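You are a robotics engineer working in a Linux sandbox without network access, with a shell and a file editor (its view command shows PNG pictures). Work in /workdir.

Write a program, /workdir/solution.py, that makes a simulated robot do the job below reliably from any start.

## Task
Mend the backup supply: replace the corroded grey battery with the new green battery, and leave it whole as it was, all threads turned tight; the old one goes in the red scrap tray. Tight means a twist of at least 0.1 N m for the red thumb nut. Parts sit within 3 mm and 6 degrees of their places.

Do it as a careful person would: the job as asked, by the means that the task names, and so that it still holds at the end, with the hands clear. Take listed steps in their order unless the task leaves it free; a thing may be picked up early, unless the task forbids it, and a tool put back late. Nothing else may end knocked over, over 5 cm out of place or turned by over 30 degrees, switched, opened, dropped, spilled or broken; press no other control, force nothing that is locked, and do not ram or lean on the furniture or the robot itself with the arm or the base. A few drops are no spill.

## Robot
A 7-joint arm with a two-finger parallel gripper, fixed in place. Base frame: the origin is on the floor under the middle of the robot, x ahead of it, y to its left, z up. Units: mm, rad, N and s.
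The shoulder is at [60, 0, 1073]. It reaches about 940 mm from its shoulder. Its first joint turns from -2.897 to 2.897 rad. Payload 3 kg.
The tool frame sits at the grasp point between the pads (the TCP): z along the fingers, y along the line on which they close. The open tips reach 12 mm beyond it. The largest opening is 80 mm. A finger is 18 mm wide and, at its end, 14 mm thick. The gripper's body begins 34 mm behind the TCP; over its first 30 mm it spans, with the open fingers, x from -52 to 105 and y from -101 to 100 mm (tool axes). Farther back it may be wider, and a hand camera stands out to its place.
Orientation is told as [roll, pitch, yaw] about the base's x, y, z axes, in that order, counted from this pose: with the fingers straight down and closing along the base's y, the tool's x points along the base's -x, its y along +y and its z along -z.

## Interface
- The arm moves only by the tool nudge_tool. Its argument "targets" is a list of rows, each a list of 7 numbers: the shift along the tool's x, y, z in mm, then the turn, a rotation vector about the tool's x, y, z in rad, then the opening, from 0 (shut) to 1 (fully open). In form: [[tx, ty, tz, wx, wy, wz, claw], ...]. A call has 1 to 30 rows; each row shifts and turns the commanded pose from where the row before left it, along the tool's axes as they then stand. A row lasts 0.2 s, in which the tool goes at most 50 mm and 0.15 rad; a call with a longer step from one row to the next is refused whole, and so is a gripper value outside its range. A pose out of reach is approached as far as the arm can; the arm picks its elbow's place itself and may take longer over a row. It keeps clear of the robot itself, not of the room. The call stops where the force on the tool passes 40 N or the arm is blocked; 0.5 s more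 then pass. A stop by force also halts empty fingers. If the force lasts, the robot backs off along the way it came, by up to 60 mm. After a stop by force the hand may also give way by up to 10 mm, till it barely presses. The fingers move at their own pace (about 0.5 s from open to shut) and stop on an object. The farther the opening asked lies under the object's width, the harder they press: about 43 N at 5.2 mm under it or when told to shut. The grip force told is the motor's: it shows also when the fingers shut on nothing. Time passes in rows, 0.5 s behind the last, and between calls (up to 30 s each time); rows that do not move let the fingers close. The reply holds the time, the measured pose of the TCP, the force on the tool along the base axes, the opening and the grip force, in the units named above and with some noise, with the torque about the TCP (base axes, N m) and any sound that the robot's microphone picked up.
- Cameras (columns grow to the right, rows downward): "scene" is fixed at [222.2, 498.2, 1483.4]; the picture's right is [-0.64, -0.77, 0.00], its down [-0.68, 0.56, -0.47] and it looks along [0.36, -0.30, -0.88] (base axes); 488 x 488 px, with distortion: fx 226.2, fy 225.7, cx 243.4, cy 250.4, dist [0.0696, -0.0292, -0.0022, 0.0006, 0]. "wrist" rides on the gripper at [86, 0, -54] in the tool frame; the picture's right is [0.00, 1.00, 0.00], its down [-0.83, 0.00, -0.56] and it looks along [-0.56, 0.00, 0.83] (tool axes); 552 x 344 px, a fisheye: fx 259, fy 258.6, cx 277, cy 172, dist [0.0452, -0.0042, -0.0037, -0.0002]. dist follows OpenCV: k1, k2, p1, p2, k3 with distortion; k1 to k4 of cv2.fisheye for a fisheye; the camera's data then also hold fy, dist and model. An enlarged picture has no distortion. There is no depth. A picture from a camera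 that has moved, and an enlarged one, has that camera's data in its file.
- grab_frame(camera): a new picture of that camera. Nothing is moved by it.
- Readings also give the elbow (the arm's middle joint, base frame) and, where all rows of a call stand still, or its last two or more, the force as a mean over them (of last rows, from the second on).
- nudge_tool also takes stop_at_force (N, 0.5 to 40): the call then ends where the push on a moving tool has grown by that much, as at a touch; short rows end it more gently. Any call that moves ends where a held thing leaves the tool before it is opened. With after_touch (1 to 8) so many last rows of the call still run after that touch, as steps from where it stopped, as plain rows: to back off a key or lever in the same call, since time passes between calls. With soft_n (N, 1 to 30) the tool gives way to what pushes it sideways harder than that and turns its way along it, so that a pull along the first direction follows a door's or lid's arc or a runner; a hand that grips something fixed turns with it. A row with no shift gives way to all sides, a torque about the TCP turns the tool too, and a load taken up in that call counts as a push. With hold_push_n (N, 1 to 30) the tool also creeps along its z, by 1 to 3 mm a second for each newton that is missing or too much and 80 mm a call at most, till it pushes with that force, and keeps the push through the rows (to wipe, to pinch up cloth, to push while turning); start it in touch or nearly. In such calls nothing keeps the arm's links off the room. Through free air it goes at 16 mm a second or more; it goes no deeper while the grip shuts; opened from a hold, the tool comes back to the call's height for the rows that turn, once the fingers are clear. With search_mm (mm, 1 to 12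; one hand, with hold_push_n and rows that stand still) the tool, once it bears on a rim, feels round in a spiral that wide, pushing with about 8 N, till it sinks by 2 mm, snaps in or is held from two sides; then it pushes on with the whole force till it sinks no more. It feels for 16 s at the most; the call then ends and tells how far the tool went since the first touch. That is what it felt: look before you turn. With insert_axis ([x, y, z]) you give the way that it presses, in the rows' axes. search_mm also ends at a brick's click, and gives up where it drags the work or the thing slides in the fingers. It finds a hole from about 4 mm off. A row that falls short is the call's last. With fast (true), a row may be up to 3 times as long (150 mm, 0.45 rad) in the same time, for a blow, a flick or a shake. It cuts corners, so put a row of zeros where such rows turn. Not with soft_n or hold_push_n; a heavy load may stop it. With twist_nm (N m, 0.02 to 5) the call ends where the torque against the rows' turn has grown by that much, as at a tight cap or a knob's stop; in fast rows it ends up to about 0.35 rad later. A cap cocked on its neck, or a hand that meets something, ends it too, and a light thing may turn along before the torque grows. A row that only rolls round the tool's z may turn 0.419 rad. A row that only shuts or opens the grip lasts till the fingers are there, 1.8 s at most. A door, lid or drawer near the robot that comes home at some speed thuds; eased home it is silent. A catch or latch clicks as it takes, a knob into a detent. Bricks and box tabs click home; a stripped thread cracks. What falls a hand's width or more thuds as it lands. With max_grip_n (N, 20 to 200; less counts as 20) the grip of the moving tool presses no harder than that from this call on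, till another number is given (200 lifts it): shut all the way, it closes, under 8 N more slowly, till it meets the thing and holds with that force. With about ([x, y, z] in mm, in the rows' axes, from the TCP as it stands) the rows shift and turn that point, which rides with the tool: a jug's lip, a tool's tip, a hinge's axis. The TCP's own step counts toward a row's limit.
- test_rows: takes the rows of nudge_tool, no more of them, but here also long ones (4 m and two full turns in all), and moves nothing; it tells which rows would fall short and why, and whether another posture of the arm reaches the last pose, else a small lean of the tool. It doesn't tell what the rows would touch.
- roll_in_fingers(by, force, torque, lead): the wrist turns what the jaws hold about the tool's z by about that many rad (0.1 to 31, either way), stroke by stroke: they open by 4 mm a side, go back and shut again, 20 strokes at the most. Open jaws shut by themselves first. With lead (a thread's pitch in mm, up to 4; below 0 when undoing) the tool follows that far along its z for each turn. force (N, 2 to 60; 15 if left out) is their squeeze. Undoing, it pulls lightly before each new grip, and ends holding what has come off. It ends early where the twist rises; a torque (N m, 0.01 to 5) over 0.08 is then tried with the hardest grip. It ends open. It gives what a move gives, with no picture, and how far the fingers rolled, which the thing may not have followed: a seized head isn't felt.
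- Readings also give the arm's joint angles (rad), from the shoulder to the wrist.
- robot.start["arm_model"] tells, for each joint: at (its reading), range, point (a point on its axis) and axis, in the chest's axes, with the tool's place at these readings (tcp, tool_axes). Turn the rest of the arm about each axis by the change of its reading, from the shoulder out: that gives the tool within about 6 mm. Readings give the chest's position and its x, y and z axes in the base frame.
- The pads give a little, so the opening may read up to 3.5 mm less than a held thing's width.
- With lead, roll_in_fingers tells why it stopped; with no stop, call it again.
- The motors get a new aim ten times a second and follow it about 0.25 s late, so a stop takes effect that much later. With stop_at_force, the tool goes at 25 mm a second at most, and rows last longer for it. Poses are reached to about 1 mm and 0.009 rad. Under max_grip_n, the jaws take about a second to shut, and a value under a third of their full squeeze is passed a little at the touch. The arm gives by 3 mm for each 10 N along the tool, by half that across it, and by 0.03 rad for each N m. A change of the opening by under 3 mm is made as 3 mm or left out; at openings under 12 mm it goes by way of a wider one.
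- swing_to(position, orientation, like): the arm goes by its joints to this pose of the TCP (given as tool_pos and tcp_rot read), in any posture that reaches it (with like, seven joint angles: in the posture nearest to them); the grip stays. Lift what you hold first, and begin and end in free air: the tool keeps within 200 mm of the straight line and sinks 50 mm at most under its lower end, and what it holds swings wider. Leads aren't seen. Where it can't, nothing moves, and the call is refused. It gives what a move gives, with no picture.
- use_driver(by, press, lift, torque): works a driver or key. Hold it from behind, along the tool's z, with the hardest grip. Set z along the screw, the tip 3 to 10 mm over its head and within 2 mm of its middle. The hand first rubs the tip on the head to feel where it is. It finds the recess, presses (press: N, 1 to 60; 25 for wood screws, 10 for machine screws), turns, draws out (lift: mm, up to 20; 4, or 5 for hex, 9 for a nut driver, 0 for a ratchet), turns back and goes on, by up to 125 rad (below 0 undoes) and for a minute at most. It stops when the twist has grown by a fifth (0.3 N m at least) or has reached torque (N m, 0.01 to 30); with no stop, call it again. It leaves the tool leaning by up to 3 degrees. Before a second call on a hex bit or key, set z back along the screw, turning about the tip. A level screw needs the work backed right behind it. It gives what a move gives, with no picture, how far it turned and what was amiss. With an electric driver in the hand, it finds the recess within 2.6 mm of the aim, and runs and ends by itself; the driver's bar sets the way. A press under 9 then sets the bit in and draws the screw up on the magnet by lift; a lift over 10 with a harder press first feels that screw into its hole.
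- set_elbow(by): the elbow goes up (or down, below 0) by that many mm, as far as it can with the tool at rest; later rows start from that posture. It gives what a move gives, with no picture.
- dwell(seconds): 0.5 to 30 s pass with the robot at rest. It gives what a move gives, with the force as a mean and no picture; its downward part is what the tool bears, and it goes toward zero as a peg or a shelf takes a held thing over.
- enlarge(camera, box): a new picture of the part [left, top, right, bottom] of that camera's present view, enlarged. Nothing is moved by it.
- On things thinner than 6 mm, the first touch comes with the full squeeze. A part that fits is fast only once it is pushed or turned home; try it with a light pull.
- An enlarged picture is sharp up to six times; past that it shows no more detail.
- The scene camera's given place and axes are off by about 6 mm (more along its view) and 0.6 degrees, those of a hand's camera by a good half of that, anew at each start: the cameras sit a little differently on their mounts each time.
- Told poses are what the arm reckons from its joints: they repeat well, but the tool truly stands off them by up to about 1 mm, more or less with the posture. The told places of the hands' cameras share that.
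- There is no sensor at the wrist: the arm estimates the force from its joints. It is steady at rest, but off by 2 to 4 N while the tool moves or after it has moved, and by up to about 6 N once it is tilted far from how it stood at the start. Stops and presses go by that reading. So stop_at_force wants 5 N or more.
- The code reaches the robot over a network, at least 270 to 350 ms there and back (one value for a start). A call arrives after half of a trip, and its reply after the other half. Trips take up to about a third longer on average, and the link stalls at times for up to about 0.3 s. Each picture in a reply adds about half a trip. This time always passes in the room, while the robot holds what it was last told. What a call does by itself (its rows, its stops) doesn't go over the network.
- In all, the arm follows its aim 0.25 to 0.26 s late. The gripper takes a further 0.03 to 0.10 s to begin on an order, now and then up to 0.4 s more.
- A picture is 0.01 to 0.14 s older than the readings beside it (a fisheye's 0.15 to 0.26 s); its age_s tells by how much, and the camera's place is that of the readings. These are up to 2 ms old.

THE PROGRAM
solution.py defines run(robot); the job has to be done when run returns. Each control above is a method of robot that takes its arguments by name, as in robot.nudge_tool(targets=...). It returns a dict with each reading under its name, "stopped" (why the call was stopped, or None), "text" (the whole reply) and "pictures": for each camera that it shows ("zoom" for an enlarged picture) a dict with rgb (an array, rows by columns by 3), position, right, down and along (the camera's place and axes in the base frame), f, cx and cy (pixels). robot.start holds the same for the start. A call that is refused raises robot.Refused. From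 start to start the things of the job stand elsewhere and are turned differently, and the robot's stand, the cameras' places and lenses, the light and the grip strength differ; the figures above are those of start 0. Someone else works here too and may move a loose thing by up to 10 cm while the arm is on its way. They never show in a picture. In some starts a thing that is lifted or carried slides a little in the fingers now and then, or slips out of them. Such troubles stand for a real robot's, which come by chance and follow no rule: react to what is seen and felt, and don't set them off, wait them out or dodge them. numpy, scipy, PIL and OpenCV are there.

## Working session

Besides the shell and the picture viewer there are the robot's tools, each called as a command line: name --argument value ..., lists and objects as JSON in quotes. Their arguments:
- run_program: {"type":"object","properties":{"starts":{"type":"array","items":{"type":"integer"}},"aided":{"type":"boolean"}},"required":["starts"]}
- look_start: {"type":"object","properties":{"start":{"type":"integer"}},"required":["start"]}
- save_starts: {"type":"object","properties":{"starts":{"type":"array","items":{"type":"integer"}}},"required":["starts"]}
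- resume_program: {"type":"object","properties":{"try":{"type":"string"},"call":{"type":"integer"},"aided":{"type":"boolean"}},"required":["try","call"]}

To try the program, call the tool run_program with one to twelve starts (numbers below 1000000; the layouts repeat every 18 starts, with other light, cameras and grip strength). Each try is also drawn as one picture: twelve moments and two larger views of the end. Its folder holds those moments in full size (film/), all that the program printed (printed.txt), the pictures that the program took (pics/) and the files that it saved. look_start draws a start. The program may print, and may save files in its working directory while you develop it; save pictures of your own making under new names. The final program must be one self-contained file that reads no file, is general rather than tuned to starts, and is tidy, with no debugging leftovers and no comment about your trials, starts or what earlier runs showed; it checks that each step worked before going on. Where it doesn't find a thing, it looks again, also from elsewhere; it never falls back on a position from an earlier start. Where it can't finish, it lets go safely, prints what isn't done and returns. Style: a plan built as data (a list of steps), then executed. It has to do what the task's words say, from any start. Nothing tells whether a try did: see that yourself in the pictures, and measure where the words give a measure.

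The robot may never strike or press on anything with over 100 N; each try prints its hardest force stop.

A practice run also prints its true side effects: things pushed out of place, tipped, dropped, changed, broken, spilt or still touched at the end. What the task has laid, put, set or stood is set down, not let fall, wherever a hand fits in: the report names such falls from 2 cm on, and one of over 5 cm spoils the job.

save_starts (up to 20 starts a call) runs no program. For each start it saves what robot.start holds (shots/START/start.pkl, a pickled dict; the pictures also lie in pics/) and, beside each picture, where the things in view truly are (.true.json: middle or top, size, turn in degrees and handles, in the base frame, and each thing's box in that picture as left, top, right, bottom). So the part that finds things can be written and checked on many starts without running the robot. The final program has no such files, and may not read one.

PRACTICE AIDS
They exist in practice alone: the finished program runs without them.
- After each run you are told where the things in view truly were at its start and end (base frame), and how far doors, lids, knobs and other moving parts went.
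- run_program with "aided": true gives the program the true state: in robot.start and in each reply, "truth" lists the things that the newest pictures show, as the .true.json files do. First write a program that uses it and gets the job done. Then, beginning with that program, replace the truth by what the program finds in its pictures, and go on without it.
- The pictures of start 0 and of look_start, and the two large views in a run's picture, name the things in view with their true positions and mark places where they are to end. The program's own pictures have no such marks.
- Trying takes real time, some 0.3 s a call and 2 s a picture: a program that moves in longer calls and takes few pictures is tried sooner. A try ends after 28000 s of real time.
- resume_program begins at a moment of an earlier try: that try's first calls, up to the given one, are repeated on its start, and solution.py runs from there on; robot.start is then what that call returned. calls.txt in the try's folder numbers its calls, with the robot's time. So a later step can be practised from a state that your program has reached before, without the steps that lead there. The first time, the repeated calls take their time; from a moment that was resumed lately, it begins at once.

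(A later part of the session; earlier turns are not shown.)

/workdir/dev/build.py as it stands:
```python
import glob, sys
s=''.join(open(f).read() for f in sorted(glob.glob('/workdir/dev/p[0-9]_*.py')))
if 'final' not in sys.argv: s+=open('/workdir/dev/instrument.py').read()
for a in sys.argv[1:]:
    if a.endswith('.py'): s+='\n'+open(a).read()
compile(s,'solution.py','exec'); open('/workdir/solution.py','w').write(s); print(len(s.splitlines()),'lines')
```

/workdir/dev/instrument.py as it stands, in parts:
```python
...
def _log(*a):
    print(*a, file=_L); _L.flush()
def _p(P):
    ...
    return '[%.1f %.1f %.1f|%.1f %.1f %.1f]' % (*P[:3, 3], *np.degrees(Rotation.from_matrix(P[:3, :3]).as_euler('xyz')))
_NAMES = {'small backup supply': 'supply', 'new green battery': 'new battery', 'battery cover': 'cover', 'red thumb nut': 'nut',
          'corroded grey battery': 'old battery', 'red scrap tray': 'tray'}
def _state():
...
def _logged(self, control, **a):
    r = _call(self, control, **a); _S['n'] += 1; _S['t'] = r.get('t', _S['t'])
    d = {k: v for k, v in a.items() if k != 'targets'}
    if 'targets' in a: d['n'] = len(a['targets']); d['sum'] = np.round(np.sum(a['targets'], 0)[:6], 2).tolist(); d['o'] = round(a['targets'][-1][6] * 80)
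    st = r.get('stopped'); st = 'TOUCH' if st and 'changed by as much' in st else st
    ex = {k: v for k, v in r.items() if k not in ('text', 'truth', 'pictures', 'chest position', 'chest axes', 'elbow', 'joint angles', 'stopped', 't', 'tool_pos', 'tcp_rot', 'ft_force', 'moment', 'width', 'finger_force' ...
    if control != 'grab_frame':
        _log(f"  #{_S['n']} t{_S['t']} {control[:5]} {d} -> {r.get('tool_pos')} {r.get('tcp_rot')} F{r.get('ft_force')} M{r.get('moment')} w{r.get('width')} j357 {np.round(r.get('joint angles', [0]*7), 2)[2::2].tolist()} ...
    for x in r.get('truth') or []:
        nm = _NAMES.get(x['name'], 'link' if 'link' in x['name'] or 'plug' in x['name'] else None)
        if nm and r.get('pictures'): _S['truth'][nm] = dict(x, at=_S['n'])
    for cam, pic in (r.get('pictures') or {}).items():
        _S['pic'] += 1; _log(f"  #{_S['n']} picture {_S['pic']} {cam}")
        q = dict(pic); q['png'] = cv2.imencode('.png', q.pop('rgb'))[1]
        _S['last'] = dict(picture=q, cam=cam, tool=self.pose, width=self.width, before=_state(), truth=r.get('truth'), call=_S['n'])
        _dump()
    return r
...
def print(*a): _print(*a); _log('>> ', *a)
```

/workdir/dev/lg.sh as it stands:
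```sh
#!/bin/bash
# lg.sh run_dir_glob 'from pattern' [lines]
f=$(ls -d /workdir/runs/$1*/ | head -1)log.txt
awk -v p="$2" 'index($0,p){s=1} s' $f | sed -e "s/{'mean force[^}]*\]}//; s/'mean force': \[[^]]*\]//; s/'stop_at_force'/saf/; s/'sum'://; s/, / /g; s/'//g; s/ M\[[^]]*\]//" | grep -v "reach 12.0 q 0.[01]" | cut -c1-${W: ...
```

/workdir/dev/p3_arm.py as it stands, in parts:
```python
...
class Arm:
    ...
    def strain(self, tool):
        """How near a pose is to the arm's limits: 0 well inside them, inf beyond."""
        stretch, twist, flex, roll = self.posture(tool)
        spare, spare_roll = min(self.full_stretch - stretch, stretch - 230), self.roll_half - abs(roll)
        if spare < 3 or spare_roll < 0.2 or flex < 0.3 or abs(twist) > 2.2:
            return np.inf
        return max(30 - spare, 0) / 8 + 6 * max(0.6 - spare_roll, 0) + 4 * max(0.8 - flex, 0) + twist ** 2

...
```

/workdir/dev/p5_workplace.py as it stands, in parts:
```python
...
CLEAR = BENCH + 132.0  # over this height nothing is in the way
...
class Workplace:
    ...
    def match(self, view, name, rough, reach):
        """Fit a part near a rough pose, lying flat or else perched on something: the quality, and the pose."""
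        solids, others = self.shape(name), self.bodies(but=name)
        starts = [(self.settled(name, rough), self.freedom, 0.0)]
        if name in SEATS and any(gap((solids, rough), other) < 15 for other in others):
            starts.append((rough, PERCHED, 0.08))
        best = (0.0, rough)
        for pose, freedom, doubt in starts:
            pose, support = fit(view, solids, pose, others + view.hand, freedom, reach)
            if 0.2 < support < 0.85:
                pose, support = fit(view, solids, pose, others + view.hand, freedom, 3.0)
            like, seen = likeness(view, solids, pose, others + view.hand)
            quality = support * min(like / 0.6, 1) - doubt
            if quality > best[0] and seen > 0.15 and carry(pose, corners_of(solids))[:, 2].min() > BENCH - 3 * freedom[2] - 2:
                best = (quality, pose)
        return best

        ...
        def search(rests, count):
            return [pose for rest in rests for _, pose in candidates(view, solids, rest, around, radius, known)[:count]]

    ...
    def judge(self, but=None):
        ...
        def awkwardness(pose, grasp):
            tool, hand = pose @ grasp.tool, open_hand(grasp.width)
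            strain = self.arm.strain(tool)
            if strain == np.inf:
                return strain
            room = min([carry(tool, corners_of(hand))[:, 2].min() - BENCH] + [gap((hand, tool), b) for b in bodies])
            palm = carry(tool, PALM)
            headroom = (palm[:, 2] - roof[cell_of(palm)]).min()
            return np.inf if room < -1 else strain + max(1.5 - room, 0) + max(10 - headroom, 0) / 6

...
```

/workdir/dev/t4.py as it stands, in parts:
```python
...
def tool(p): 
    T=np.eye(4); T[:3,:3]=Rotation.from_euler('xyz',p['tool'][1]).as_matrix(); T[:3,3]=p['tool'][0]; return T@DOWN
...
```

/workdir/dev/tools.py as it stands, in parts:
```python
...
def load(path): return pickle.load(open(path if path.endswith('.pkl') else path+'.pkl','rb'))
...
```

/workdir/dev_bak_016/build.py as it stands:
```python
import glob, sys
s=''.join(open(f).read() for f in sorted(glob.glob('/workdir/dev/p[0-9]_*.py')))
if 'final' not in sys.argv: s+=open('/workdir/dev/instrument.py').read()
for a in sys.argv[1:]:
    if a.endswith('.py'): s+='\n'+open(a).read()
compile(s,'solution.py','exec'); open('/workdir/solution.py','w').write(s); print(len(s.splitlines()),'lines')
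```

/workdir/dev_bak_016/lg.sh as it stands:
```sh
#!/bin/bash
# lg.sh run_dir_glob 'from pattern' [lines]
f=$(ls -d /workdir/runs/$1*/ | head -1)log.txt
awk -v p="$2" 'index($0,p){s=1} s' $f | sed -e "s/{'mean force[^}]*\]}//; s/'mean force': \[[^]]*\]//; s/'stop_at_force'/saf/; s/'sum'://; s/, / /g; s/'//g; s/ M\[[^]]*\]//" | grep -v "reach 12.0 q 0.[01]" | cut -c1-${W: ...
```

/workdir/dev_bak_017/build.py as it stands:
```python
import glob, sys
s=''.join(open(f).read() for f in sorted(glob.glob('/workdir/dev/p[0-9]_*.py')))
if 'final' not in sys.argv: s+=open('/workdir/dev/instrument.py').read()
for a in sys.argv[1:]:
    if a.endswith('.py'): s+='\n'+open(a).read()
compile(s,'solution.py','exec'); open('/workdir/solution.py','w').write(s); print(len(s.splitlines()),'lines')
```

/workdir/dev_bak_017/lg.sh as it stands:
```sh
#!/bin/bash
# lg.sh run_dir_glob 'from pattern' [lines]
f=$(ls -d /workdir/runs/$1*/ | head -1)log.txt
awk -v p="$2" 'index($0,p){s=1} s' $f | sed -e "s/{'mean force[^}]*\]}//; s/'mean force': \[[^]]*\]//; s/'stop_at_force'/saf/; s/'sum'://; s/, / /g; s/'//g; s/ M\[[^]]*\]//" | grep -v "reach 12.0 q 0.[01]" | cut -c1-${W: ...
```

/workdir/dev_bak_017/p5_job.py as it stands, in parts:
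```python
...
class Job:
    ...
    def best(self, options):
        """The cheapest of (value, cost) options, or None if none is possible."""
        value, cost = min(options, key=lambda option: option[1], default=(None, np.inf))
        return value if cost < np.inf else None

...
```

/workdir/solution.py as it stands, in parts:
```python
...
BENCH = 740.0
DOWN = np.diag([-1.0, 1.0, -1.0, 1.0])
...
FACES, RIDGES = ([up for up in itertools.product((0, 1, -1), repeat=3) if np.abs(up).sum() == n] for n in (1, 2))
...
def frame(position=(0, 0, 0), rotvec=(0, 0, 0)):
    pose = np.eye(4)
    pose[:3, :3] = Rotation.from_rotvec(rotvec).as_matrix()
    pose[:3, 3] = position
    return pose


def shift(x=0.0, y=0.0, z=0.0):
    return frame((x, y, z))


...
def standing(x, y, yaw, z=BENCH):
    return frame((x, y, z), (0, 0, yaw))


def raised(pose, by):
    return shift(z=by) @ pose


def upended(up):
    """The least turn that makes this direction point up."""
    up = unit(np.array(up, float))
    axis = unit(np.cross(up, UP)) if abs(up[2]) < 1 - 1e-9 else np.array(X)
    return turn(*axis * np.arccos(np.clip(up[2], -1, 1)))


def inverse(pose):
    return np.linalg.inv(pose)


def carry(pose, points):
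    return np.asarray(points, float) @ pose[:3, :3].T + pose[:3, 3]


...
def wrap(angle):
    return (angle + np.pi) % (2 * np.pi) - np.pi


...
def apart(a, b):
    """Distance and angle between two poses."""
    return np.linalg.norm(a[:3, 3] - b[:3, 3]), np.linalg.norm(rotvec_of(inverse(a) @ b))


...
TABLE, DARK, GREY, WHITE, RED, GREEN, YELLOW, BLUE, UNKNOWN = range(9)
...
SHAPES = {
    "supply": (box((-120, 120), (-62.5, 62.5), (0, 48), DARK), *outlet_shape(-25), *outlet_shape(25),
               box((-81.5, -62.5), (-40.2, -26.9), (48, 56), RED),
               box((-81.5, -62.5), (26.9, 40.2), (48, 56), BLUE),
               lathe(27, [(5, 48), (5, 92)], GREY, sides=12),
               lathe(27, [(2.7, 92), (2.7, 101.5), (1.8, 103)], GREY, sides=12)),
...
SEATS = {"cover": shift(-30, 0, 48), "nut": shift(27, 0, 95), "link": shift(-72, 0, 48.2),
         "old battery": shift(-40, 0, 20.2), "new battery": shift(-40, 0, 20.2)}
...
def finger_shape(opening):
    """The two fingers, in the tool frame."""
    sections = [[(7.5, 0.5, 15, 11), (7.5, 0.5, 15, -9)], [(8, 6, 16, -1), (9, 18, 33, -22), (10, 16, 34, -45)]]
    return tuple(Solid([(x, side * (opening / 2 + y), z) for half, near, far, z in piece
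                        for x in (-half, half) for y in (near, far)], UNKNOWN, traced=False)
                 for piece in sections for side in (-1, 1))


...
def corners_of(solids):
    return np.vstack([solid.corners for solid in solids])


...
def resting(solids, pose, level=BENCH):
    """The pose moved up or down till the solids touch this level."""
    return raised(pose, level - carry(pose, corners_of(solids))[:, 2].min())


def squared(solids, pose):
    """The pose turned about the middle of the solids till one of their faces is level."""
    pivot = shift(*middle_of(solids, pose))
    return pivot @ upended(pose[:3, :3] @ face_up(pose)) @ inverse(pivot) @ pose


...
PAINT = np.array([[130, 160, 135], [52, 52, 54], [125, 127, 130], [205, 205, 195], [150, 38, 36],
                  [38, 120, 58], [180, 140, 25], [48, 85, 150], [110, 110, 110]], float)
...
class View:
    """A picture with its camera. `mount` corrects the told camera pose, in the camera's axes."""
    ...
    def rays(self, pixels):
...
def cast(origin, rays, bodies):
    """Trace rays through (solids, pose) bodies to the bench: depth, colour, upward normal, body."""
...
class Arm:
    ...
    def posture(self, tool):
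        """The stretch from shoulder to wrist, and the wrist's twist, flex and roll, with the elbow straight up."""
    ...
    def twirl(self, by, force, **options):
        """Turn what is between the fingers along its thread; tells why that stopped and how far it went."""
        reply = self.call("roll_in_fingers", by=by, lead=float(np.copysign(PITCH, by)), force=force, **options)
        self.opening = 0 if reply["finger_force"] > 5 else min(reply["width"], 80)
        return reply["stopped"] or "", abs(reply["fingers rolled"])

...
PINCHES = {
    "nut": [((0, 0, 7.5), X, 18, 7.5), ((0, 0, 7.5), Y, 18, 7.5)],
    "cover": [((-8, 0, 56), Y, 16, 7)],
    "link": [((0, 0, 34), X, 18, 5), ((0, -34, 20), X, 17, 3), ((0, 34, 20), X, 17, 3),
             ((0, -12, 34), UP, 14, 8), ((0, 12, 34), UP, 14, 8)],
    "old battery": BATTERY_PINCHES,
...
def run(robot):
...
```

```bash
cd /workdir && sed -i 's/    print(\*a, file=_L); _L.flush()/    _L.write(" ".join(map(str, a)) + "\\n"); _L.flush()/' dev/instrument.py && python3 dev/build.py && cat > dev/fake.py <<'EOF'
"""Offline stand-in: kinematics, crude contacts and flat-shaded pictures. usage: fake.py start [slip:name:nth:face] [move:name:call]"""
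import sys, os, pickle, json, runpy, time, numpy as np, cv2
st=int(sys.argv[1]); D='/tmp/fake%d'%st; os.makedirs(D,exist_ok=True); os.chdir(D)
G=runpy.run_path('/workdir/solution.py'); globals().update({k:v for k,v in G.items() if not k.startswith('_') and k!='print'})
S=pickle.load(open(f'/workdir/shots/{st}/start.pkl','rb'))
T={x['name']:x for c in ('scene','wrist') for x in json.load(open(f'/workdir/shots/{st}/pics/000_{c}.true.json'))['things']}
def tp(n,back=0):
    t=T[n]; c=t.get('centre',t.get('top')); return standing(c[0],c[1],np.radians(t['yaw']))
class Fake:
    class Refused(Exception): pass
    def __init__(s):
        s.start=S; a=Arm(s); s.a=a; s.tool=a.pose; s.w=80.; s.n=0; s.held=None; s.turns=38; s.lifts={}; s.j7=S['joint angles'][6]
        s.P={'supply':tp('small backup supply'),'new battery':tp('new green battery'),'tray':tp('red scrap tray')}
        for n in ('nut','cover','link','old battery'): s.P[n]=s.P['supply']@SEATS[n]
        s.cam=inverse(s.tool)@View(S['pictures']['wrist']).told; s.ev=[a.split(':') for a in sys.argv[2:]]; s.rng=np.random.default_rng(st)
    def reply(s,**k):
        s.n+=1; e=Rotation.from_matrix((s.tool@DOWN)[:3,:3]).as_euler('xyz')
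        for v in s.ev:
            if v[0]=='move' and int(v[2])==s.n and s.held!=v[1]:
                M=shift(*s.P[v[1]][:2,3])@standing(-60,50,0.2,0)@shift(*-s.P[v[1]][:2,3]); print('MOVED',v[1])
                for n in [n for n in s.P if n==v[1] or v[1]=='supply' and s.inseat(n)]: s.P[n]=M@s.P[n]
        return dict(dict(t=s.n,tool_pos=s.tool[:3,3].round(1).tolist(),tcp_rot=e.round(3).tolist(),width=s.w,finger_force=40*(s.held is not None),stopped=None),**{'joint angles':[0]*6+[s.j7]},**k)
    def inseat(s,n,tol=3): return n in SEATS and apart(s.P[n],s.P['supply']@SEATS[n])[0]<tol
    def floor(s,n):
        q=inverse(s.P['supply']@SEATS[n])@s.P[n]; low=carry(s.P[n],corners_of(SHAPES[n]))[:,2].min()
        if np.linalg.norm(q[:2,3])<3: return q[2,3]-(5 if n=='nut' else 0)
        return low-BENCH-(4 if np.linalg.norm((s.P[n]-s.P['tray'])[:2,3])<50 else 0)
    def drop(s,face=None):
        n,s.held=s.held,None
        if face is not None: s.P[n]=resting(SHAPES[n],standing(*(s.P[n][:2,3]+s.rng.normal(0,15,2)),s.rng.uniform(-3,3))@upended(face))
        elif not s.inseat(n,8):
            if s.floor(n)>3: print('FELL',n,s.floor(n))
            s.P[n]=squared(SHAPES[n],s.P[n]); s.P[n]=raised(s.P[n],-s.floor(n))
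    def nudge_tool(s,targets,stop_at_force=None,hold_push_n=None,**k):
        assert 1<=len(targets)<=30
        for r in targets:
            assert np.linalg.norm(r[:3])<=50 and np.linalg.norm(r[3:6])<=0.15 and 0<=r[6]<=1, r
            s.tool=s.tool@frame(r[:3],r[3:6]); p=s.a.posture(s.tool); s.j7+=wrap(p[3]+s.a.roll_middle-s.j7)
            if p[0]>719.4 or not -3.648<s.j7<2.077 or p[2]<0.1: print('LIMIT',s.n,np.round(p,2),s.j7)
            if s.held:
                s.P[s.held]=s.tool@s.ih; f=s.floor(s.held)
                for v in s.ev:
                    if v[0]=='slip' and v[1]==s.held and int(v[2])==s.lifts[s.held] and f<20 and r[2]>0 and not s.inseat(s.held,60):
                        print('SLIP',s.held); s.drop(FACES[int(v[3])]); s.w=0.; return s.reply(stopped='the held thing left the tool')
                if f<-0.01 and (s.tool[:3,:3]@r[:3])[2]<0:
                    s.tool=raised(s.tool,-f); s.P[s.held]=s.tool@s.ih; return s.reply(stopped='changed by as much')
            if r[6]*80>s.w+1 and s.held: s.drop()
            if not s.held:
                s.w=r[6]*80
                if s.w==0:
                    for n in SEATS:
                        for c,ax,w,sh in PINCHES[n]:
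                            q=carry(inverse(s.tool)@s.P[n],c)
                            if np.linalg.norm(q)<sh+9 and (abs(s.tool[:3,1]@s.P[n][:3,:3]@ax)>0.9 or n=='nut') and not s.held:
                                s.held,s.w,s.ih=n,float(w),inverse(s.tool)@s.P[n]; s.lifts[n]=s.lifts.get(n,0)+1
        return s.reply(**({'heard':'snap'} if hold_push_n==30 else {}))
    def roll_in_fingers(s,by,lead,force,torque=None):
        by=np.clip(by,-18,18); go=float(np.clip(by,-s.turns-1,38-s.turns)); s.turns+=go; s.held=None; s.w=28.
        s.tool=raised(s.tool,-go/38*5); s.P['nut']=raised(s.P['nut'],-go/38*5)
        stop='it has come off its thread' if s.turns<0 else 'rose to the torque asked for' if s.turns>=38 and torque else None
        return s.reply(**{'fingers rolled':go},stopped=stop)
    def set_elbow(s,by): return s.reply()
    def grab_frame(s,camera):
        p=dict(S['pictures'][camera])
        if camera=='wrist':
            c=s.tool@s.cam; p.update(position=c[:3,3],right=c[:3,0],down=c[:3,1],along=c[:3,2])
        v=View(p); px=np.stack(np.meshgrid(np.arange(v.width),np.arange(v.height)),-1).reshape(-1,2)
        B=[(SHAPES[n],P) for n,P in s.P.items()]+[(finger_shape(round(s.w)),s.tool)]
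        d,c,u,o=cast(v.eye,v.rays(px),B); h=v.eye+v.rays(px)*d[:,None]; c[(o<0)&((np.linalg.norm(h[:,:2],axis=1)>1100)|(np.linalg.norm(h[:,:2],axis=1)<300))]=GREY
        p['rgb']=cv2.GaussianBlur((PAINT[c]*(0.62+0.38*np.clip(u,0,1))[:,None]).reshape(v.height,v.width,3),(0,0),0.6).astype(np.uint8)
        return s.reply(pictures={camera:p})
t=time.time(); f=Fake(); run(f)
print(st,'calls',f.n,'cpu %.0f'%(time.time()-t),{n:round(apart(f.P[n],f.P['supply']@SEATS[n])[0],1) for n in SEATS},f.turns,f.lifts)
EOF
export OMP_NUM_THREADS=1 OPENBLAS_NUM_THREADS=1; (python3 dev/fake.py 1 2>&1 | tail -12) & (python3 dev/fake.py 8 slip:link:1:4 2>&1 | tail -12); wait
```

```text
1575 lines
Done: the new battery is in, the supply is closed, and the old battery is in the scrap tray.
1 calls 192 cpu 26 {'cover': np.float64(0.1), 'nut': np.float64(0.3), 'link': np.float64(0.1), 'old battery': np.float64(396.0), 'new battery': np.float64(0.1)} 38.0 {'nut': 2, 'cover': 2, 'link': 2, 'old battery': 1, 'new battery': 2}
SLIP link
Tried to pull out the link, but the part has slipped out of the fingers.
LIMIT 125 [ 7.1945e+02  1.7000e-01  2.0300e+00 -2.0500e+00] -2.8310952168581482
LIMIT 125 [ 7.198e+02  1.800e-01  2.030e+00 -2.060e+00] -2.8415618641713674
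LIMIT 126 [ 7.198e+02  1.800e-01  2.030e+00 -2.060e+00] -2.8415618641713674
Done: the new battery is in, the supply is closed, and the old battery is in the scrap tray.
8 calls 208 cpu 31 {'cover': np.float64(0.3), 'nut': np.float64(0.3), 'link': np.float64(0.1), 'old battery': np.float64(333.2), 'new battery': np.float64(0.1)} 38.0 {'nut': 2, 'cover': 2, 'link': 4, 'old battery': 1, 'new battery': 1}
```

```bash
cd /workdir && python3 - <<'EOF'
p='dev/p5_workplace.py'; s=open(p).read()
s=s.replace('''            strain = self.arm.strain(tool)
''','''            strain = max(self.arm.strain(tool), self.arm.strain(raised(tool, CLEAR - BENCH)))
''')
s=s.replace('''            if quality > best[0] and seen > 0.15 and carry(pose, corners_of(solids))[:, 2].min() > BENCH - 3 * freedom[2] - 2:
''','''            sunk = BENCH - carry(pose, corners_of(solids))[:, 2].min() if doubt else 0
            if quality > best[0] and seen > 0.15 and sunk < 5:
''')
open(p,'w').write(s)
EOF
python3 dev/build.py; export OMP_NUM_THREADS=1 OPENBLAS_NUM_THREADS=1
for a in "0 slip:nut:1:0" "2 slip:new_battery:1:2" ; do (python3 dev/fake.py ${a%% *} "$(echo ${a#* } | tr _ ' ')" 2>&1 | tail -7 | sed 's/np.float64//g') & done; wait
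for a in "3 move:cover:120" "5 move:supply:125" ; do (python3 dev/fake.py ${a%% *} "$(echo ${a#* } | tr _ ' ')" 2>&1 | tail -7| sed 's/np.float64//g') & done; wait
```

```text
1576 lines
SLIP nut
Tried to undo the thumb nut and set it aside, but the part has slipped out of the fingers.
Done: the new battery is in, the supply is closed, and the old battery is in the scrap tray.
0 calls 173 cpu 23 {'cover': (0.2), 'nut': (0.2), 'link': (0.1), 'old battery': (293.2), 'new battery': (0.1)} 38.0 {'nut': 2, 'cover': 2, 'link': 2, 'old battery': 1, 'new battery': 1}
LIMIT 125 [7.2727e+02 3.6000e-01 2.2100e+00 1.2200e+00] 0.43491593457675126
LIMIT 125 [7.2561e+02 3.6000e-01 2.2100e+00 1.2200e+00] 0.4335229390685029
LIMIT 125 [7.2398e+02 3.6000e-01 2.2000e+00 1.2200e+00] 0.43213213405521955
LIMIT 125 [7.2238e+02 3.6000e-01 2.1900e+00 1.2200e+00] 0.43074349042870796
LIMIT 125 [7.208e+02 3.600e-01 2.190e+00 1.210e+00] 0.42935697909646287
Done: the new battery is in, the supply is closed, and the old battery is in the scrap tray.
2 calls 228 cpu 37 {'cover': (0.2), 'nut': (0.3), 'link': (0.1), 'old battery': (366.9), 'new battery': (0.1)} 38.0 {'nut': 2, 'cover': 2, 'link': 2, 'old battery': 1, 'new battery': 4}
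Tried to pull out the link, but there is no room to put the link down.
Tried to pull out the link, but there is no room to put the link down.
Tried to pull out the link, but there is no room to put the link down.
Tried to pull out the link, but there is no room to put the link down.
Tried to pull out the link, but there is no room to put the link down.
Not done: pull out the link; put the old battery in the scrap tray; put the new battery in; plug the link in; put the cover on; turn the thumb nut on tight; make sure of the old battery in the tray; take the hand clear.
3 calls 70 cpu 20 {'cover': (406.6), 'nut': (294.0), 'link': (0.0), 'old battery': (0.0), 'new battery': (235.2)} -1.0 {'nut': 1, 'cover': 1, 'link': 1}
MOVED supply
Done: the new battery is in, the supply is closed, and the old battery is in the scrap tray.
5 calls 193 cpu 27 {'cover': (0.3), 'nut': (0.3), 'link': (0.0), 'old battery': (439.1), 'new battery': (0.0)} 38.0 {'nut': 2, 'cover': 2, 'link': 2, 'old battery': 1, 'new battery': 2}
```

run_program --starts '[1,8]' --aided true

```text
start 1: the program ran to its end; ended at 840 s after 220 calls; force stops 0; side effects: none; picture: runs/026_start1/film.png
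truly, at the start (base frame, mm): small backup supply middle [274.0, 480.0, 791.0], turned -40.0 degrees; new green battery middle [274.0, 804.0, 766.0], turned 163.0 degrees; battery cover middle [251.0, 500.0, 820.0], turned -40.0 degrees; red thumb nut middle [295.0, 463.0, 842.0], turned -40.0 degrees; red scrap tray top [643.0, 460.0, 744.0], turned 135.0 degrees
truly, at the end (base frame, mm): small backup supply middle [273.0, 480.0, 791.0], turned -40.0 degrees; battery cover middle [250.0, 499.0, 820.0], turned -40.0 degrees; red thumb nut middle [294.0, 463.0, 842.0], turned -77.0 degrees; corroded grey battery middle [637.0, 455.0, 770.0], turned -120.0 degrees; red scrap tray top [643.0, 460.0, 744.0], turned 135.0 degrees; red scrap tray middle [643.0, 460.0, 752.0], turned -45.0 degrees
solution.py:1542: UserWarning: Gimbal lock detected. Setting third angle to zero since it is not possible to uniquely determine all angles.
  t = _tm.process_time(); r = f(self, *a, **k); after(self, r, _tm.process_time() - t, *a, **k); return r
Done: the new battery is in, the supply is closed, and the old battery is in the scrap tray.

start 8: the program ran to its end; ended at 785 s after 212 calls; force stops 0; side effects: none; picture: runs/026_start8/film.png
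truly, at the start (base frame, mm): small backup supply middle [554.0, -141.0, 791.0], turned -109.0 degrees; new green battery middle [558.0, 97.0, 766.0], turned 149.0 degrees; battery cover middle [563.0, -113.0, 820.0], turned -109.0 degrees; red thumb nut middle [545.0, -167.0, 842.0], turned -109.0 degrees; red scrap tray top [630.0, -430.0, 744.0], turned 90.0 degrees; blue key switch middle [530.0, 295.0, 752.0], turned -90.0 degrees; red key switch middle [530.0, 340.0, 752.0], turned -90.0 degrees; green play keycap middle [595.0, 295.0, 745.0], turned -90.0 degrees; yellow key switch middle [530.0, 385.0, 752.0], turned -90.0 degrees; grey skip keycap middle [595.0, 340.0, 745.0], turned -90.0 degrees; plain silver knob middle [655.0, 295.0, 748.0], turned -90.0 degrees; white back keycap middle [595.0, 385.0, 745.0], turned -90.0 degrees; brown key switch middle [530.0, 430.0, 752.0], turned -90.0 degrees; gold thumb nut middle [655.0, 340.0, 747.0], turned -90.0 degrees; orange pause keycap middle [595.0, 430.0, 745.0], turned -90.0 degrees; plain silver knob middle [655.0, 385.0, 748.0], turned -90.0 degrees
truly, at the end (base frame, mm): small backup supply middle [553.0, -141.0, 791.0], turned -109.0 degrees; battery cover middle [563.0, -113.0, 820.0], turned -109.0 degrees; red thumb nut middle [544.0, -167.0, 842.0], turned -142.0 degrees; corroded grey battery middle [632.0, -431.0, 770.0], turned 180.0 degrees; red scrap tray top [630.0, -430.0, 744.0], turned 90.0 degrees; leaflet middle [853.0, -112.0, 873.0], turned -96.0 degrees; red scrap tray middle [630.0, -430.0, 752.0], turned -90.0 degrees
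Done: the new battery is in, the supply is closed, and the old battery is in the scrap tray.
```

```bash
cd /workdir && cat > dev/sum.py <<'EOF'
import glob,sys,re
# one line per try: landings, seats, held slides, troubles, sounds
for d in sorted(glob.glob('/workdir/runs/%s_*'%sys.argv[1]),key=lambda d:int(d.split('start')[1])):
    L=open(d+'/log.txt').read()
    land=' '.join('%.1f'%float(x) for x in re.findall(r'landed (\S+)',L))
    seat=' '.join('%s/%s'%(z,s) for z,s in re.findall(r'in seat \[\S+ \S+ (\S+)\|.*sup (\S+)',L))
    tw=' '.join(r+('!' if 'torque asked' in l else '*' if 'too hard' in l else '') for l in L.splitlines() for r in re.findall(r"'fingers rolled': (-?\d+\.\d)",l))
    q=[float(x) for x in re.findall(r'reach 4.0 q (\S+)',L)[5:]]
    print(d.split('/')[-1],'land',land,'| seat',seat,'| tw',tw,'| qmin %.2f'%min(q or [9]),'elb',L.count('set_e'),'unseen',L.count('seen False'),'search',L.count('search_mm'),re.findall(r"'heard': '?([^'}]*)",L))
    for l in L.splitlines():
        m=re.search(r'reach (4|12).0 q (0.[6-9]|1).* moved (\S+)',l)
        if l.startswith('>>') and 'Done' not in l or '  spot ' in l or 'out of reach' in l: print('     ',l.strip()[:200])
EOF
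python3 dev/sum.py 026; W=200 dev/lg.sh 026_start1 '== put the new' 46 | grep -v picture; grep -A3 "set_e" runs/026_start8/log.txt | cut -c1-200 | head -8; grep -c . /tmp/fake3/log.txt; grep "grasp link\|held link" /tmp/fake3/log.txt
```

```text
026_start1 land -0.4 2.3 0.2 0.4 0.3 0.4 1.1 -0.4 4.6 | seat 0.3/92 0.2/89 0.1/97 -0.4/93 | tw -14.6 -15.7 -9.4 16.9 15.7 4.9! 0.0! | qmin 0.58 elb 8 unseen 0 search 0 ['pop', 'snap']
      #15 t41.1 set_e {'by': 150} -> [600.8, 429.5, 960.4] [-0.002, -0.007, 0.674] F[0.2, -1.3, -1.8] M[0.14, 0.06, -0.1] w79.9 j357 [-0.23, 0.14, -0.08]  {'out of reach, approached as far as the arm can': 
      #29 t247.6 set_e {'by': 150} -> [295.0, 462.3, 888.4] [0.007, -0.011, -1.177] F[1.2, -2.4, -0.5] M[0.35, 0.18, -0.14] w16.6 j357 [1.03, -0.58, -3.59]  {'out of reach, approached as far as the arm can'
      #31 t252.0 set_e {'by': 150} -> [379.1, 660.1, 886.3] [0.0, 0.0, -2.094] F[2.6, -1.1, -0.6] M[0.21, 0.33, -0.12] w16.6 j357 [0.38, -0.33, -2.9]  {'out of reach, approached as far as the arm can': 'row
      #40 t269.7 set_e {'by': 150} -> [378.2, 660.4, 883.1] [0.002, 0.009, -2.093] F[0.0, -1.9, -1.1] M[0.16, -0.05, -0.22] w34.6 j357 [0.15, -0.13, -3.0]  {'out of reach, approached as far as the arm can':
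      #69 t331.3 set_e {'by': 150} -> [219.0, 524.2, 910.5] [0.0, 0.002, 0.864] F[0.0, -2.1, -1.2] M[-0.03, -0.09, -0.14] w17.3 j357 [-0.3, 0.11, 0.33]  {'out of reach, approached as far as the arm can': 'r
      #71 t336.2 set_e {'by': 150} -> [500.2, 581.1, 912.9] [0.002, -0.007, 0.525] F[0.0, -0.6, 0.8] M[-0.04, 0.12, -0.16] w17.3 j357 [-0.19, 0.15, 0.32]  {'out of reach, approached as far as the arm can': 
      spot old battery True [641.3 455.2 739.0|0.3 -0.4 -120.3] (15.6s)
      #172 t573.9 set_e {'by': 150} -> [38.9, 722.5, 883.6] [0.002, -0.002, 2.613] F[0.2, -1.8, -0.8] M[-0.06, -0.02, -0.05] w35.3 j357 [0.06, -0.05, -0.99]  {'out of reach, approached as far as the arm can
      #203 t637.5 set_e {'by': 150} -> [294.1, 461.6, 886.2] [0.0, 0.004, -0.177] F[1.6, -0.9, 0.5] M[0.24, 0.38, -0.03] w16.9 j357 [-0.58, 0.25, 1.1]  {'out of reach, approached as far as the arm can': 'ro
      spot old battery True [641.9 455.8 738.4|0.3 -0.2 -120.2] (14.2s)
026_start8 land -0.2 0.1 0.5 0.6 -0.4 1.6 0.5 4.5 | seat 0.2/91 0.2/95 0.0/98 0.1/100 | tw -14.4 -15.7 -9.4 20.2 12.7 4.8! 2.0 0.0! 2.0 0.0! 0.0! | qmin 0.74 elb 19 unseen 0 search 0 ['pop', 'snap']
      #2 t6.2 set_e {'by': 150} -> [527.2, -153.3, 960.2] [-0.004, -0.001, -0.314] F[0.0, 0.9, 0.4] M[-0.18, 0.13, 0.02] w79.9 j357 [-0.42, -0.01, 0.0]  {'out of reach, approached as far as the arm can': 'r
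      #4 t8.4 set_e {'by': 150} -> [527.2, -153.3, 960.2] [-0.004, -0.001, -0.314] F[0.0, 0.9, 0.4] M[-0.18, 0.12, 0.02] w79.9 j357 [-0.42, -0.01, 0.0]  {'out of reach, approached as far as the arm can': 'r
      #6 t13.2 set_e {'by': 150} -> [554.5, -153.5, 945.3] [-0.002, 0.003, -1.587] F[0.3, -0.4, -0.5] M[0.08, 0.08, 0.05] w79.9 j357 [-0.43, 0.06, 1.24]  {'out of reach, approached as far as the arm can': '
      #8 t14.8 set_e {'by': 150} -> [554.5, -153.5, 945.2] [-0.002, 0.003, -1.587] F[0.5, -0.5, -0.4] M[0.08, 0.09, 0.05] w79.9 j357 [-0.43, 0.06, 1.24]  {'out of reach, approached as far as the arm can': '
      #18 t44.5 set_e {'by': 150} -> [596.8, -431.3, 957.9] [-0.004, 0.0, -0.675] F[1.7, 1.1, 0.9] M[-0.1, 0.19, 0.12] w79.9 j357 [-0.34, 0.21, -0.12]  {'out of reach, approached as far as the arm can': 'ro
      #20 t46.7 set_e {'by': 150} -> [596.8, -431.3, 957.8] [-0.004, 0.0, -0.675] F[1.8, 1.0, 1.0] M[-0.09, 0.2, 0.12] w79.9 j357 [-0.34, 0.21, -0.12]  {'out of reach, approached as far as the arm can': 'ro
      #34 t245.5 set_e {'by': 150} -> [545.0, -165.9, 886.6] [0.005, -0.019, -2.578] F[0.9, -0.8, 0.0] M[0.13, 0.2, 0.02] w17.0 j357 [1.12, -0.68, -3.56]  {'out of reach, approached as far as the arm can': 
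      #36 t251.2 set_e {'by': 150} -> [440.7, -440.0, 888.1] [0.005, 0.0, 2.096] F[0.3, -1.7, 0.5] M[0.24, -0.01, 0.19] w17.0 j357 [0.56, -0.34, -2.72]  {'out of reach, approached as far as the arm can': 'r
      #47 t270.0 set_e {'by': 150} -> [439.5, -438.2, 882.9] [-0.004, 0.009, 2.094] F[0.2, -0.7, 0.8] M[0.03, -0.16, 0.01] w34.8 j357 [0.29, -0.17, -2.84]  {'out of reach, approached as far as the arm can':
      #49 t275.1 set_e {'by': 150} -> [563.9, -110.8, 919.7] [0.002, 0.002, 1.241] F[1.0, -1.6, 0.0] M[0.15, 0.07, -0.06] w34.8 j357 [0.42, -0.1, -1.39]  {'out of reach, approached as far as the arm can': '
      #59 t291.8 set_e {'by': 150} -> [564.1, -110.2, 935.1] [-0.002, -0.002, 1.241] F[1.6, -0.3, -1.0] M[0.02, 0.06, -0.13] w15.5 j357 [0.41, -0.06, -1.41]  {'out of reach, approached as far as the arm can
      #61 t297.1 set_e {'by': 150} -> [723.5, 221.4, 934.4] [0.0, 0.005, 0.525] F[0.2, -1.7, -0.7] M[0.18, -0.09, -0.1] w15.5 j357 [0.2, -0.14, -0.13]  {'out of reach, approached as far as the arm can': 'ro
      #79 t336.4 set_e {'by': 150} -> [379.4, -539.1, 912.0] [0.002, 0.002, -0.525] F[0.1, -1.0, 0.2] M[0.12, -0.01, -0.08] w17.4 j357 [-0.36, 0.21, -0.65]  {'out of reach, approached as far as the arm can'
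      #90 t354.6 set_e {'by': 150} -> [376.7, -538.0, 883.7] [0.0, -0.016, -0.525] F[0.4, -1.2, 1.0] M[0.02, 0.01, -0.06] w35.1 j357 [-0.33, 0.24, -0.67]  {'out of reach, approached as far as the arm can': 
      #132 t450.5 set_e {'by': 150} -> [381.1, -540.2, 882.3] [-0.004, 0.002, -0.52] F[1.5, 0.0, 1.2] M[0.08, 0.16, -0.06] w61.0 j357 [-0.35, 0.24, -0.67]  {'out of reach, approached as far as the arm can':
      #142 t468.6 set_e {'by': 150} -> [379.4, -539.3, 911.3] [-0.004, 0.003, -0.522] F[1.4, -1.7, -0.4] M[0.19, 0.16, 0.05] w17.4 j357 [-0.36, 0.21, -0.65]  {'out of reach, approached as far as the arm can
      #206 t775.0 set_e {'by': 150} -> [543.6, -166.6, 894.1] [0.0, 0.002, -1.775] F[0.7, -1.6, 0.8] M[0.2, -0.23, 0.05] w35.9 j357 [-0.47, 0.16, 1.33]  {'out of reach, approached as far as the arm can': 'r
      #208 t779.5 set_e {'by': 150} -> [590.4, -400.6, 960.1] [-0.002, 0.003, -0.646] F[-0.1, -2.0, 1.7] M[0.33, -0.19, -0.14] w35.9 j357 [-0.36, 0.2, -0.12]  {'out of reach, approached as far as the arm ca
      #211 t781.8 set_e {'by': 150} -> [590.4, -400.6, 960.0] [-0.002, 0.003, -0.646] F[0.0, -2.1, 1.7] M[0.33, -0.18, -0.13] w35.9 j357 [-0.36, 0.2, -0.12]  {'out of reach, approached as far as the arm can
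== put the new battery in (call 102 t 398.9)
      grasp new battery [-0.0 -0.0 43.0|-15.5 -0.0 0.0] w43 posture [ 7.0082e+02 -2.0000e-02  7.2000e-01 -7.3000e-01] (0.2s)
  #103 t422.2 nudge {n: 27  [-319.89 238.73 92.4 0.1 -0.2 -2.17] o: 61} -> [270.4 785.5 900.4] [-0.276 -0.002 2.841] F[-1.1 -3.6 0.1] w60.8 j357 [0.25 -0.28 -1.4]  
  #104 t423.7 nudge {n: 1  [0.0 0.0 0.0 0.0 0.0 -0.0] o: 63} -> [270.4 785.4 899.3] [-0.276 -0.003 2.841] F[-0.4 -3.0 -0.2] w64.1 j357 [0.25 -0.28 -1.4]  
      match new battery reach 4.0 q 0.78 sups 78/78 [275.0 802.8 739.9|0.0 0.0 163.0] moved 0.68 err 1.0 -1.1 0.2 yaw -0.0 tilt 0 (0.1s)
  #106 t429.1 nudge {saf: 8.0 n: 19  [-0.62 13.96 88.97 -0.01 0.0 -0.0] o: 63} -> [273.2 795.4 810.0] [-0.267 -0.002 2.841] F[-0.6 -2.6 -0.6] w64.1 j357 [0.2 -0.26 -1.42]  
      match new battery reach 4.0 q 0.96 sups 96 [274.7 802.8 740.2|-0.0 0.0 162.9] moved 0.41 err 0.7 -1.2 0.5 yaw -0.1 tilt 0 (0.1s)
  #108 t432.5 nudge {saf: 8.0 n: 10  [-0.71 -0.1 27.85 0.0 0.0 -0.0] o: 63} -> [274.4 803.2 783.2] [-0.267 -0.002 2.841] F[0.1 -2.2 -1.4] w64.1 j357 [0.19 -0.26 -1.43]  
  #109 t434.3 nudge {n: 1  [0.0 0.0 -0.0 -0.0 0.0 0.0] o: 0} -> [274.5 803.7 786.9] [-0.267 -0.002 2.841] F[0.0 -0.8 4.6] w45.7 j357 [0.19 -0.26 -1.43]  
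  #110 t437.6 nudge {n: 12  [-0.03 -4.22 -15.43 -0.0 0.0 -0.0] o: 0} -> [273.8 802.3 798.6] [-0.265 -0.002 2.841] F[1.9 -3.1 -8.5] w44.6 j357 [0.2 -0.26 -1.42]  
  #111 t440.2 nudge {n: 9  [-0.23 -30.5 -112.4 -0.0 0.0 0.0] o: 0} -> [274.2 802.4 915.4] [-0.265 -0.002 2.841] F[-0.3 -2.5 -6.7] w44.6 j357 [0.23 -0.25 -1.43]  
      parking new battery [260.0 680.1 740.0|0.0 0.0 0.0] room 76 (1.4s)
  #112 t446.3 nudge {n: 19  [42.24 35.34 -11.72 -0.16 0.19 1.41] o: 0} -> [267.7 741.8 919.1] [-0.047 0.0 1.422] F[0.1 -1.0 -5.8] w44.6 j357 [0.01 -0.06 -0.09]  
  #113 t451.0 nudge {n: 19  [42.7 -34.71 11.62 0.16 0.18 1.41] o: 0} -> [260.4 680.8 914.3] [-0.269 -0.006 0.002] F[2.4 -2.1 -3.4] w44.3 j357 [-0.24 0.1 1.24]  
      held new battery seen True sups 26/25/22/89 tool in part [-0.4 1.2 46.7|-6.8 -0.1 0.1] err 1.9 -0.5 0.3 yaw 0.0 tilt 9
  #115 t457.5 nudge {saf: 8.0 n: 24  [1.29 23.75 117.07 -0.15 0.0 -0.0] o: 0} -> [258.5 681.0 795.0] [-0.12 -0.002 0.0] F[1.1 -1.8 -4.9] w44.3 j357 [-0.23 0.18 1.21]  
  #116 t458.6 nudge {n: 1  [-0.67 0.2 0.14 -0.0 0.0 -0.0] o: 0} -> [259.9 680.9 794.5] [-0.12 -0.002 0.0] F[1.2 -1.8 -4.9] w44.3 j357 [-0.23 0.18 1.2]  
  #117 t461.2 nudge {saf: 6.0 n: 12  [0.33 2.42 17.61 -0.0 -0.0 -0.0] o: 0} -> [259.9 682.1 787.0] [-0.114 -0.002 0.0] F[1.7 -1.6 -2.6] w44.3 j357 [-0.22 0.18 1.2] TOUCH 
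      landed 0.27 over
  #118 t462.5 nudge {n: 1  [0.0 0.0 0.0 -0.0 0.0 -0.0] o: 62} -> [260.0 681.2 787.3] [-0.114 -0.002 0.002] F[1.9 -2.6 1.9] w62.3 j357 [-0.22 0.18 1.2]  
  #119 t464.2 nudge {n: 4  [0.0 0.0 -45.0 -0.0 0.0 0.0] o: 62} -> [259.9 686.2 831.4] [-0.114 -0.002 0.002] F[0.7 -2.3 0.0] w62.3 j357 [-0.23 0.17 1.21]  
  #120 t466.0 nudge {n: 5  [-0.12 -6.57 -57.42 -0.0 0.0 0.0] o: 62} -> [259.9 686.5 889.6] [-0.114 -0.002 0.0] F[3.5 -1.7 0.5] w62.3 j357 [-0.23 0.15 1.22]  
      match new battery reach 4.0 q 0.98 sups 98 [260.0 680.8 740.1|-0.0 0.0 -0.1] moved 0.37 err 2.0 -1.3 0.4 yaw -0.1 tilt 0 (0.0s)
      grasp new battery [0.0 0.0 46.0|0.0 17.2 180.0] w43 posture [ 6.1757e+02 -4.6000e-01  7.1000e-01 -6.8000e-01] (0.0s)
  #122 t471.3 nudge {n: 19  [8.65 4.0 -2.42 0.06 -0.13 -1.56] o: 62} -> [249.1 683.9 891.3] [-0.15 0.056 1.567] F[-0.8 -1.1 1.9] w62.3 j357 [-0.02 -0.18 -0.13]  
  #123 t476.0 nudge {n: 19  [-5.83 8.97 4.42 0.13 0.06 -1.56] o: 62} -> [238.8 681.3 884.1] [0.0 0.302 -3.141] F[0.0 -3.0 1.1] w62.3 j357 [0.16 -0.53 -1.44]  
  #124 t477.0 nudge {n: 1  [0.0 0.0 0.0 -0.0 0.0 -0.0] o: 63} -> [238.8 681.1 884.2] [0.0 0.302 3.142] F[0.3 -3.2 1.1] w62.3 j357 [0.16 -0.53 -1.44]  
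      match new battery reach 4.0 q 1.00 sups 100 [259.3 680.8 740.3|-0.0 0.0 -0.0] moved 0.78 err 1.3 -1.2 0.6 yaw -0.0 tilt 0 (0.0s)
  #126 t481.5 nudge {saf: 8.0 n: 15  [-9.44 0.27 71.6 -0.0 -0.0 0.0] o: 63} -> [251.2 681.1 813.0] [0.0 0.302 3.142] F[0.1 -1.0 0.8] w62.3 j357 [0.14 -0.57 -1.4]  
      match new battery reach 4.0 q 0.97 sups 97 [259.1 680.9 740.4|-0.0 0.0 0.0] moved 0.24 err 1.1 -1.2 0.7 yaw 0.0 tilt 0 (0.0s)
  #128 t485.0 nudge {saf: 8.0 n: 10  [-0.38 0.22 27.76 -0.0 -0.0 0.0] o: 63} -> [260.1 680.2 786.4] [-0.002 0.291 3.14] F[0.9 -2.1 0.4] w62.3 j357 [0.13 -0.58 -1.41]  
  #129 t486.0 nudge {n: 1  [-0.6 -0.41 -0.16 -0.0 -0.0 -0.0] o: 63} -> [258.7 681.6 786.5] [0.0 0.291 3.142] F[2.3 -1.6 -0.3] w62.3 j357 [0.13 -0.58 -1.41]  
  #130 t487.1 nudge {n: 1  [0.19 0.43 0.14 0.0 -0.0 0.0] o: 63} -> [258.9 680.8 786.9] [-0.002 0.293 3.14] F[1.6 -1.5 -0.8] w62.3 j357 [0.13 -0.58 -1.41]  
  #131 t489.0 nudge {n: 1  [0.0 0.0 0.0 -0.0 -0.0 -0.0] o: 0} -> [258.7 681.1 786.9] [-0.002 0.293 3.14] F[1.3 -3.7 2.1] w42.8 j357 [0.13 -0.58 -1.4]  
  #132 t492.3 nudge {n: 12  [4.62 -0.03 -15.32 -0.0 -0.0 0.0] o: 0} -> [259.5 680.2 801.9] [-0.002 0.291 3.14] F[0.3 -2.1 -7.0] w42.8 j357 [0.14 -0.58 -1.42]  
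  #133 t494.9 nudge {n: 9  [33.5 -0.22 -111.86 -0.0 -0.0 -0.0] o: 0} -> [258.8 680.8 918.7] [-0.002 0.291 3.14] F[-1.1 -1.5 -5.4] w42.8 j357 [0.18 -0.49 -1.51]  
  #134 t497.8 nudge {n: 10  [36.32 168.91 10.42 -0.19 0.0 0.67] o: 0} -> [243.9 505.2 919.4] [0.0 0.299 2.447] F[0.9 -1.4 -4.6] w42.8 j357 [0.13 -0.39 -0.89]  
      held new battery seen True sups 93 tool in part [-0.7 0.8 46.5|0.0 16.8 -179.9] err 0.0 -1.0 0.2 yaw 0.1 tilt 0
      match supply reach 4.0 q 1.00 sups 100 [274.3 478.9 740.0|0.0 0.0 -39.9] moved 0.28 err 0.3 -1.1 0.5 yaw 0.1 tilt 0 (0.0s)
  #2 t6.2 set_e {'by': 150} -> [527.2, -153.3, 960.2] [-0.004, -0.001, -0.314] F[0.0, 0.9, 0.4] M[-0.18, 0.13, 0.02] w79.9 j357 [-0.42, -0.01, 0.0]  {'out of reach, approached as far as the arm can': 
  #3 picture 1 wrist
      match supply reach 12.0 q 0.99 sups 99 [554.2 -143.6 739.1|-0.2 0.0 -108.8] moved 1.07 err 0.3 -2.7 -0.4 yaw 0.2 tilt 0 (0.1s)
      match supply reach 12.0 q 0.25 sups 33/29 [560.2 -126.4 738.9|0.2 -0.0 71.3] moved 3.05 err 6.3 14.5 -0.6 yaw -179.7 tilt 0 (0.1s)
--
  #4 t8.4 set_e {'by': 150} -> [527.2, -153.3, 960.2] [-0.004, -0.001, -0.314] F[0.0, 0.9, 0.4] M[-0.18, 0.12, 0.02] w79.9 j357 [-0.42, -0.01, 0.0]  {'out of reach, approached as far as the arm can': 
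  #5 t12.1 nudge {'n': 14, 'sum': [-15.93, 19.42, 15.2, -0.0, 0.0, 1.27], 'o': 80} -> [554.6, -153.4, 945.2] [-0.002, 0.003, -1.588] F[0.4, -0.4, -0.3] M[0.08, 0.09, 0.04] w79.9 j357 [-0.43, 0.06, 1.2
  #6 t13.2 set_e {'by': 150} -> [554.5, -153.5, 945.3] [-0.002, 0.003, -1.587] F[0.3, -0.4, -0.5] M[0.08, 0.08, 0.05] w79.9 j357 [-0.43, 0.06, 1.24]  {'out of reach, approached as far as the arm can':
124
      grasp link [0.0 1.5 38.8|0.0 18.0 90.0] w18 posture [ 3.7697e+02 -4.0000e-02  7.4000e-01  7.4000e-01] (0.3s)
```

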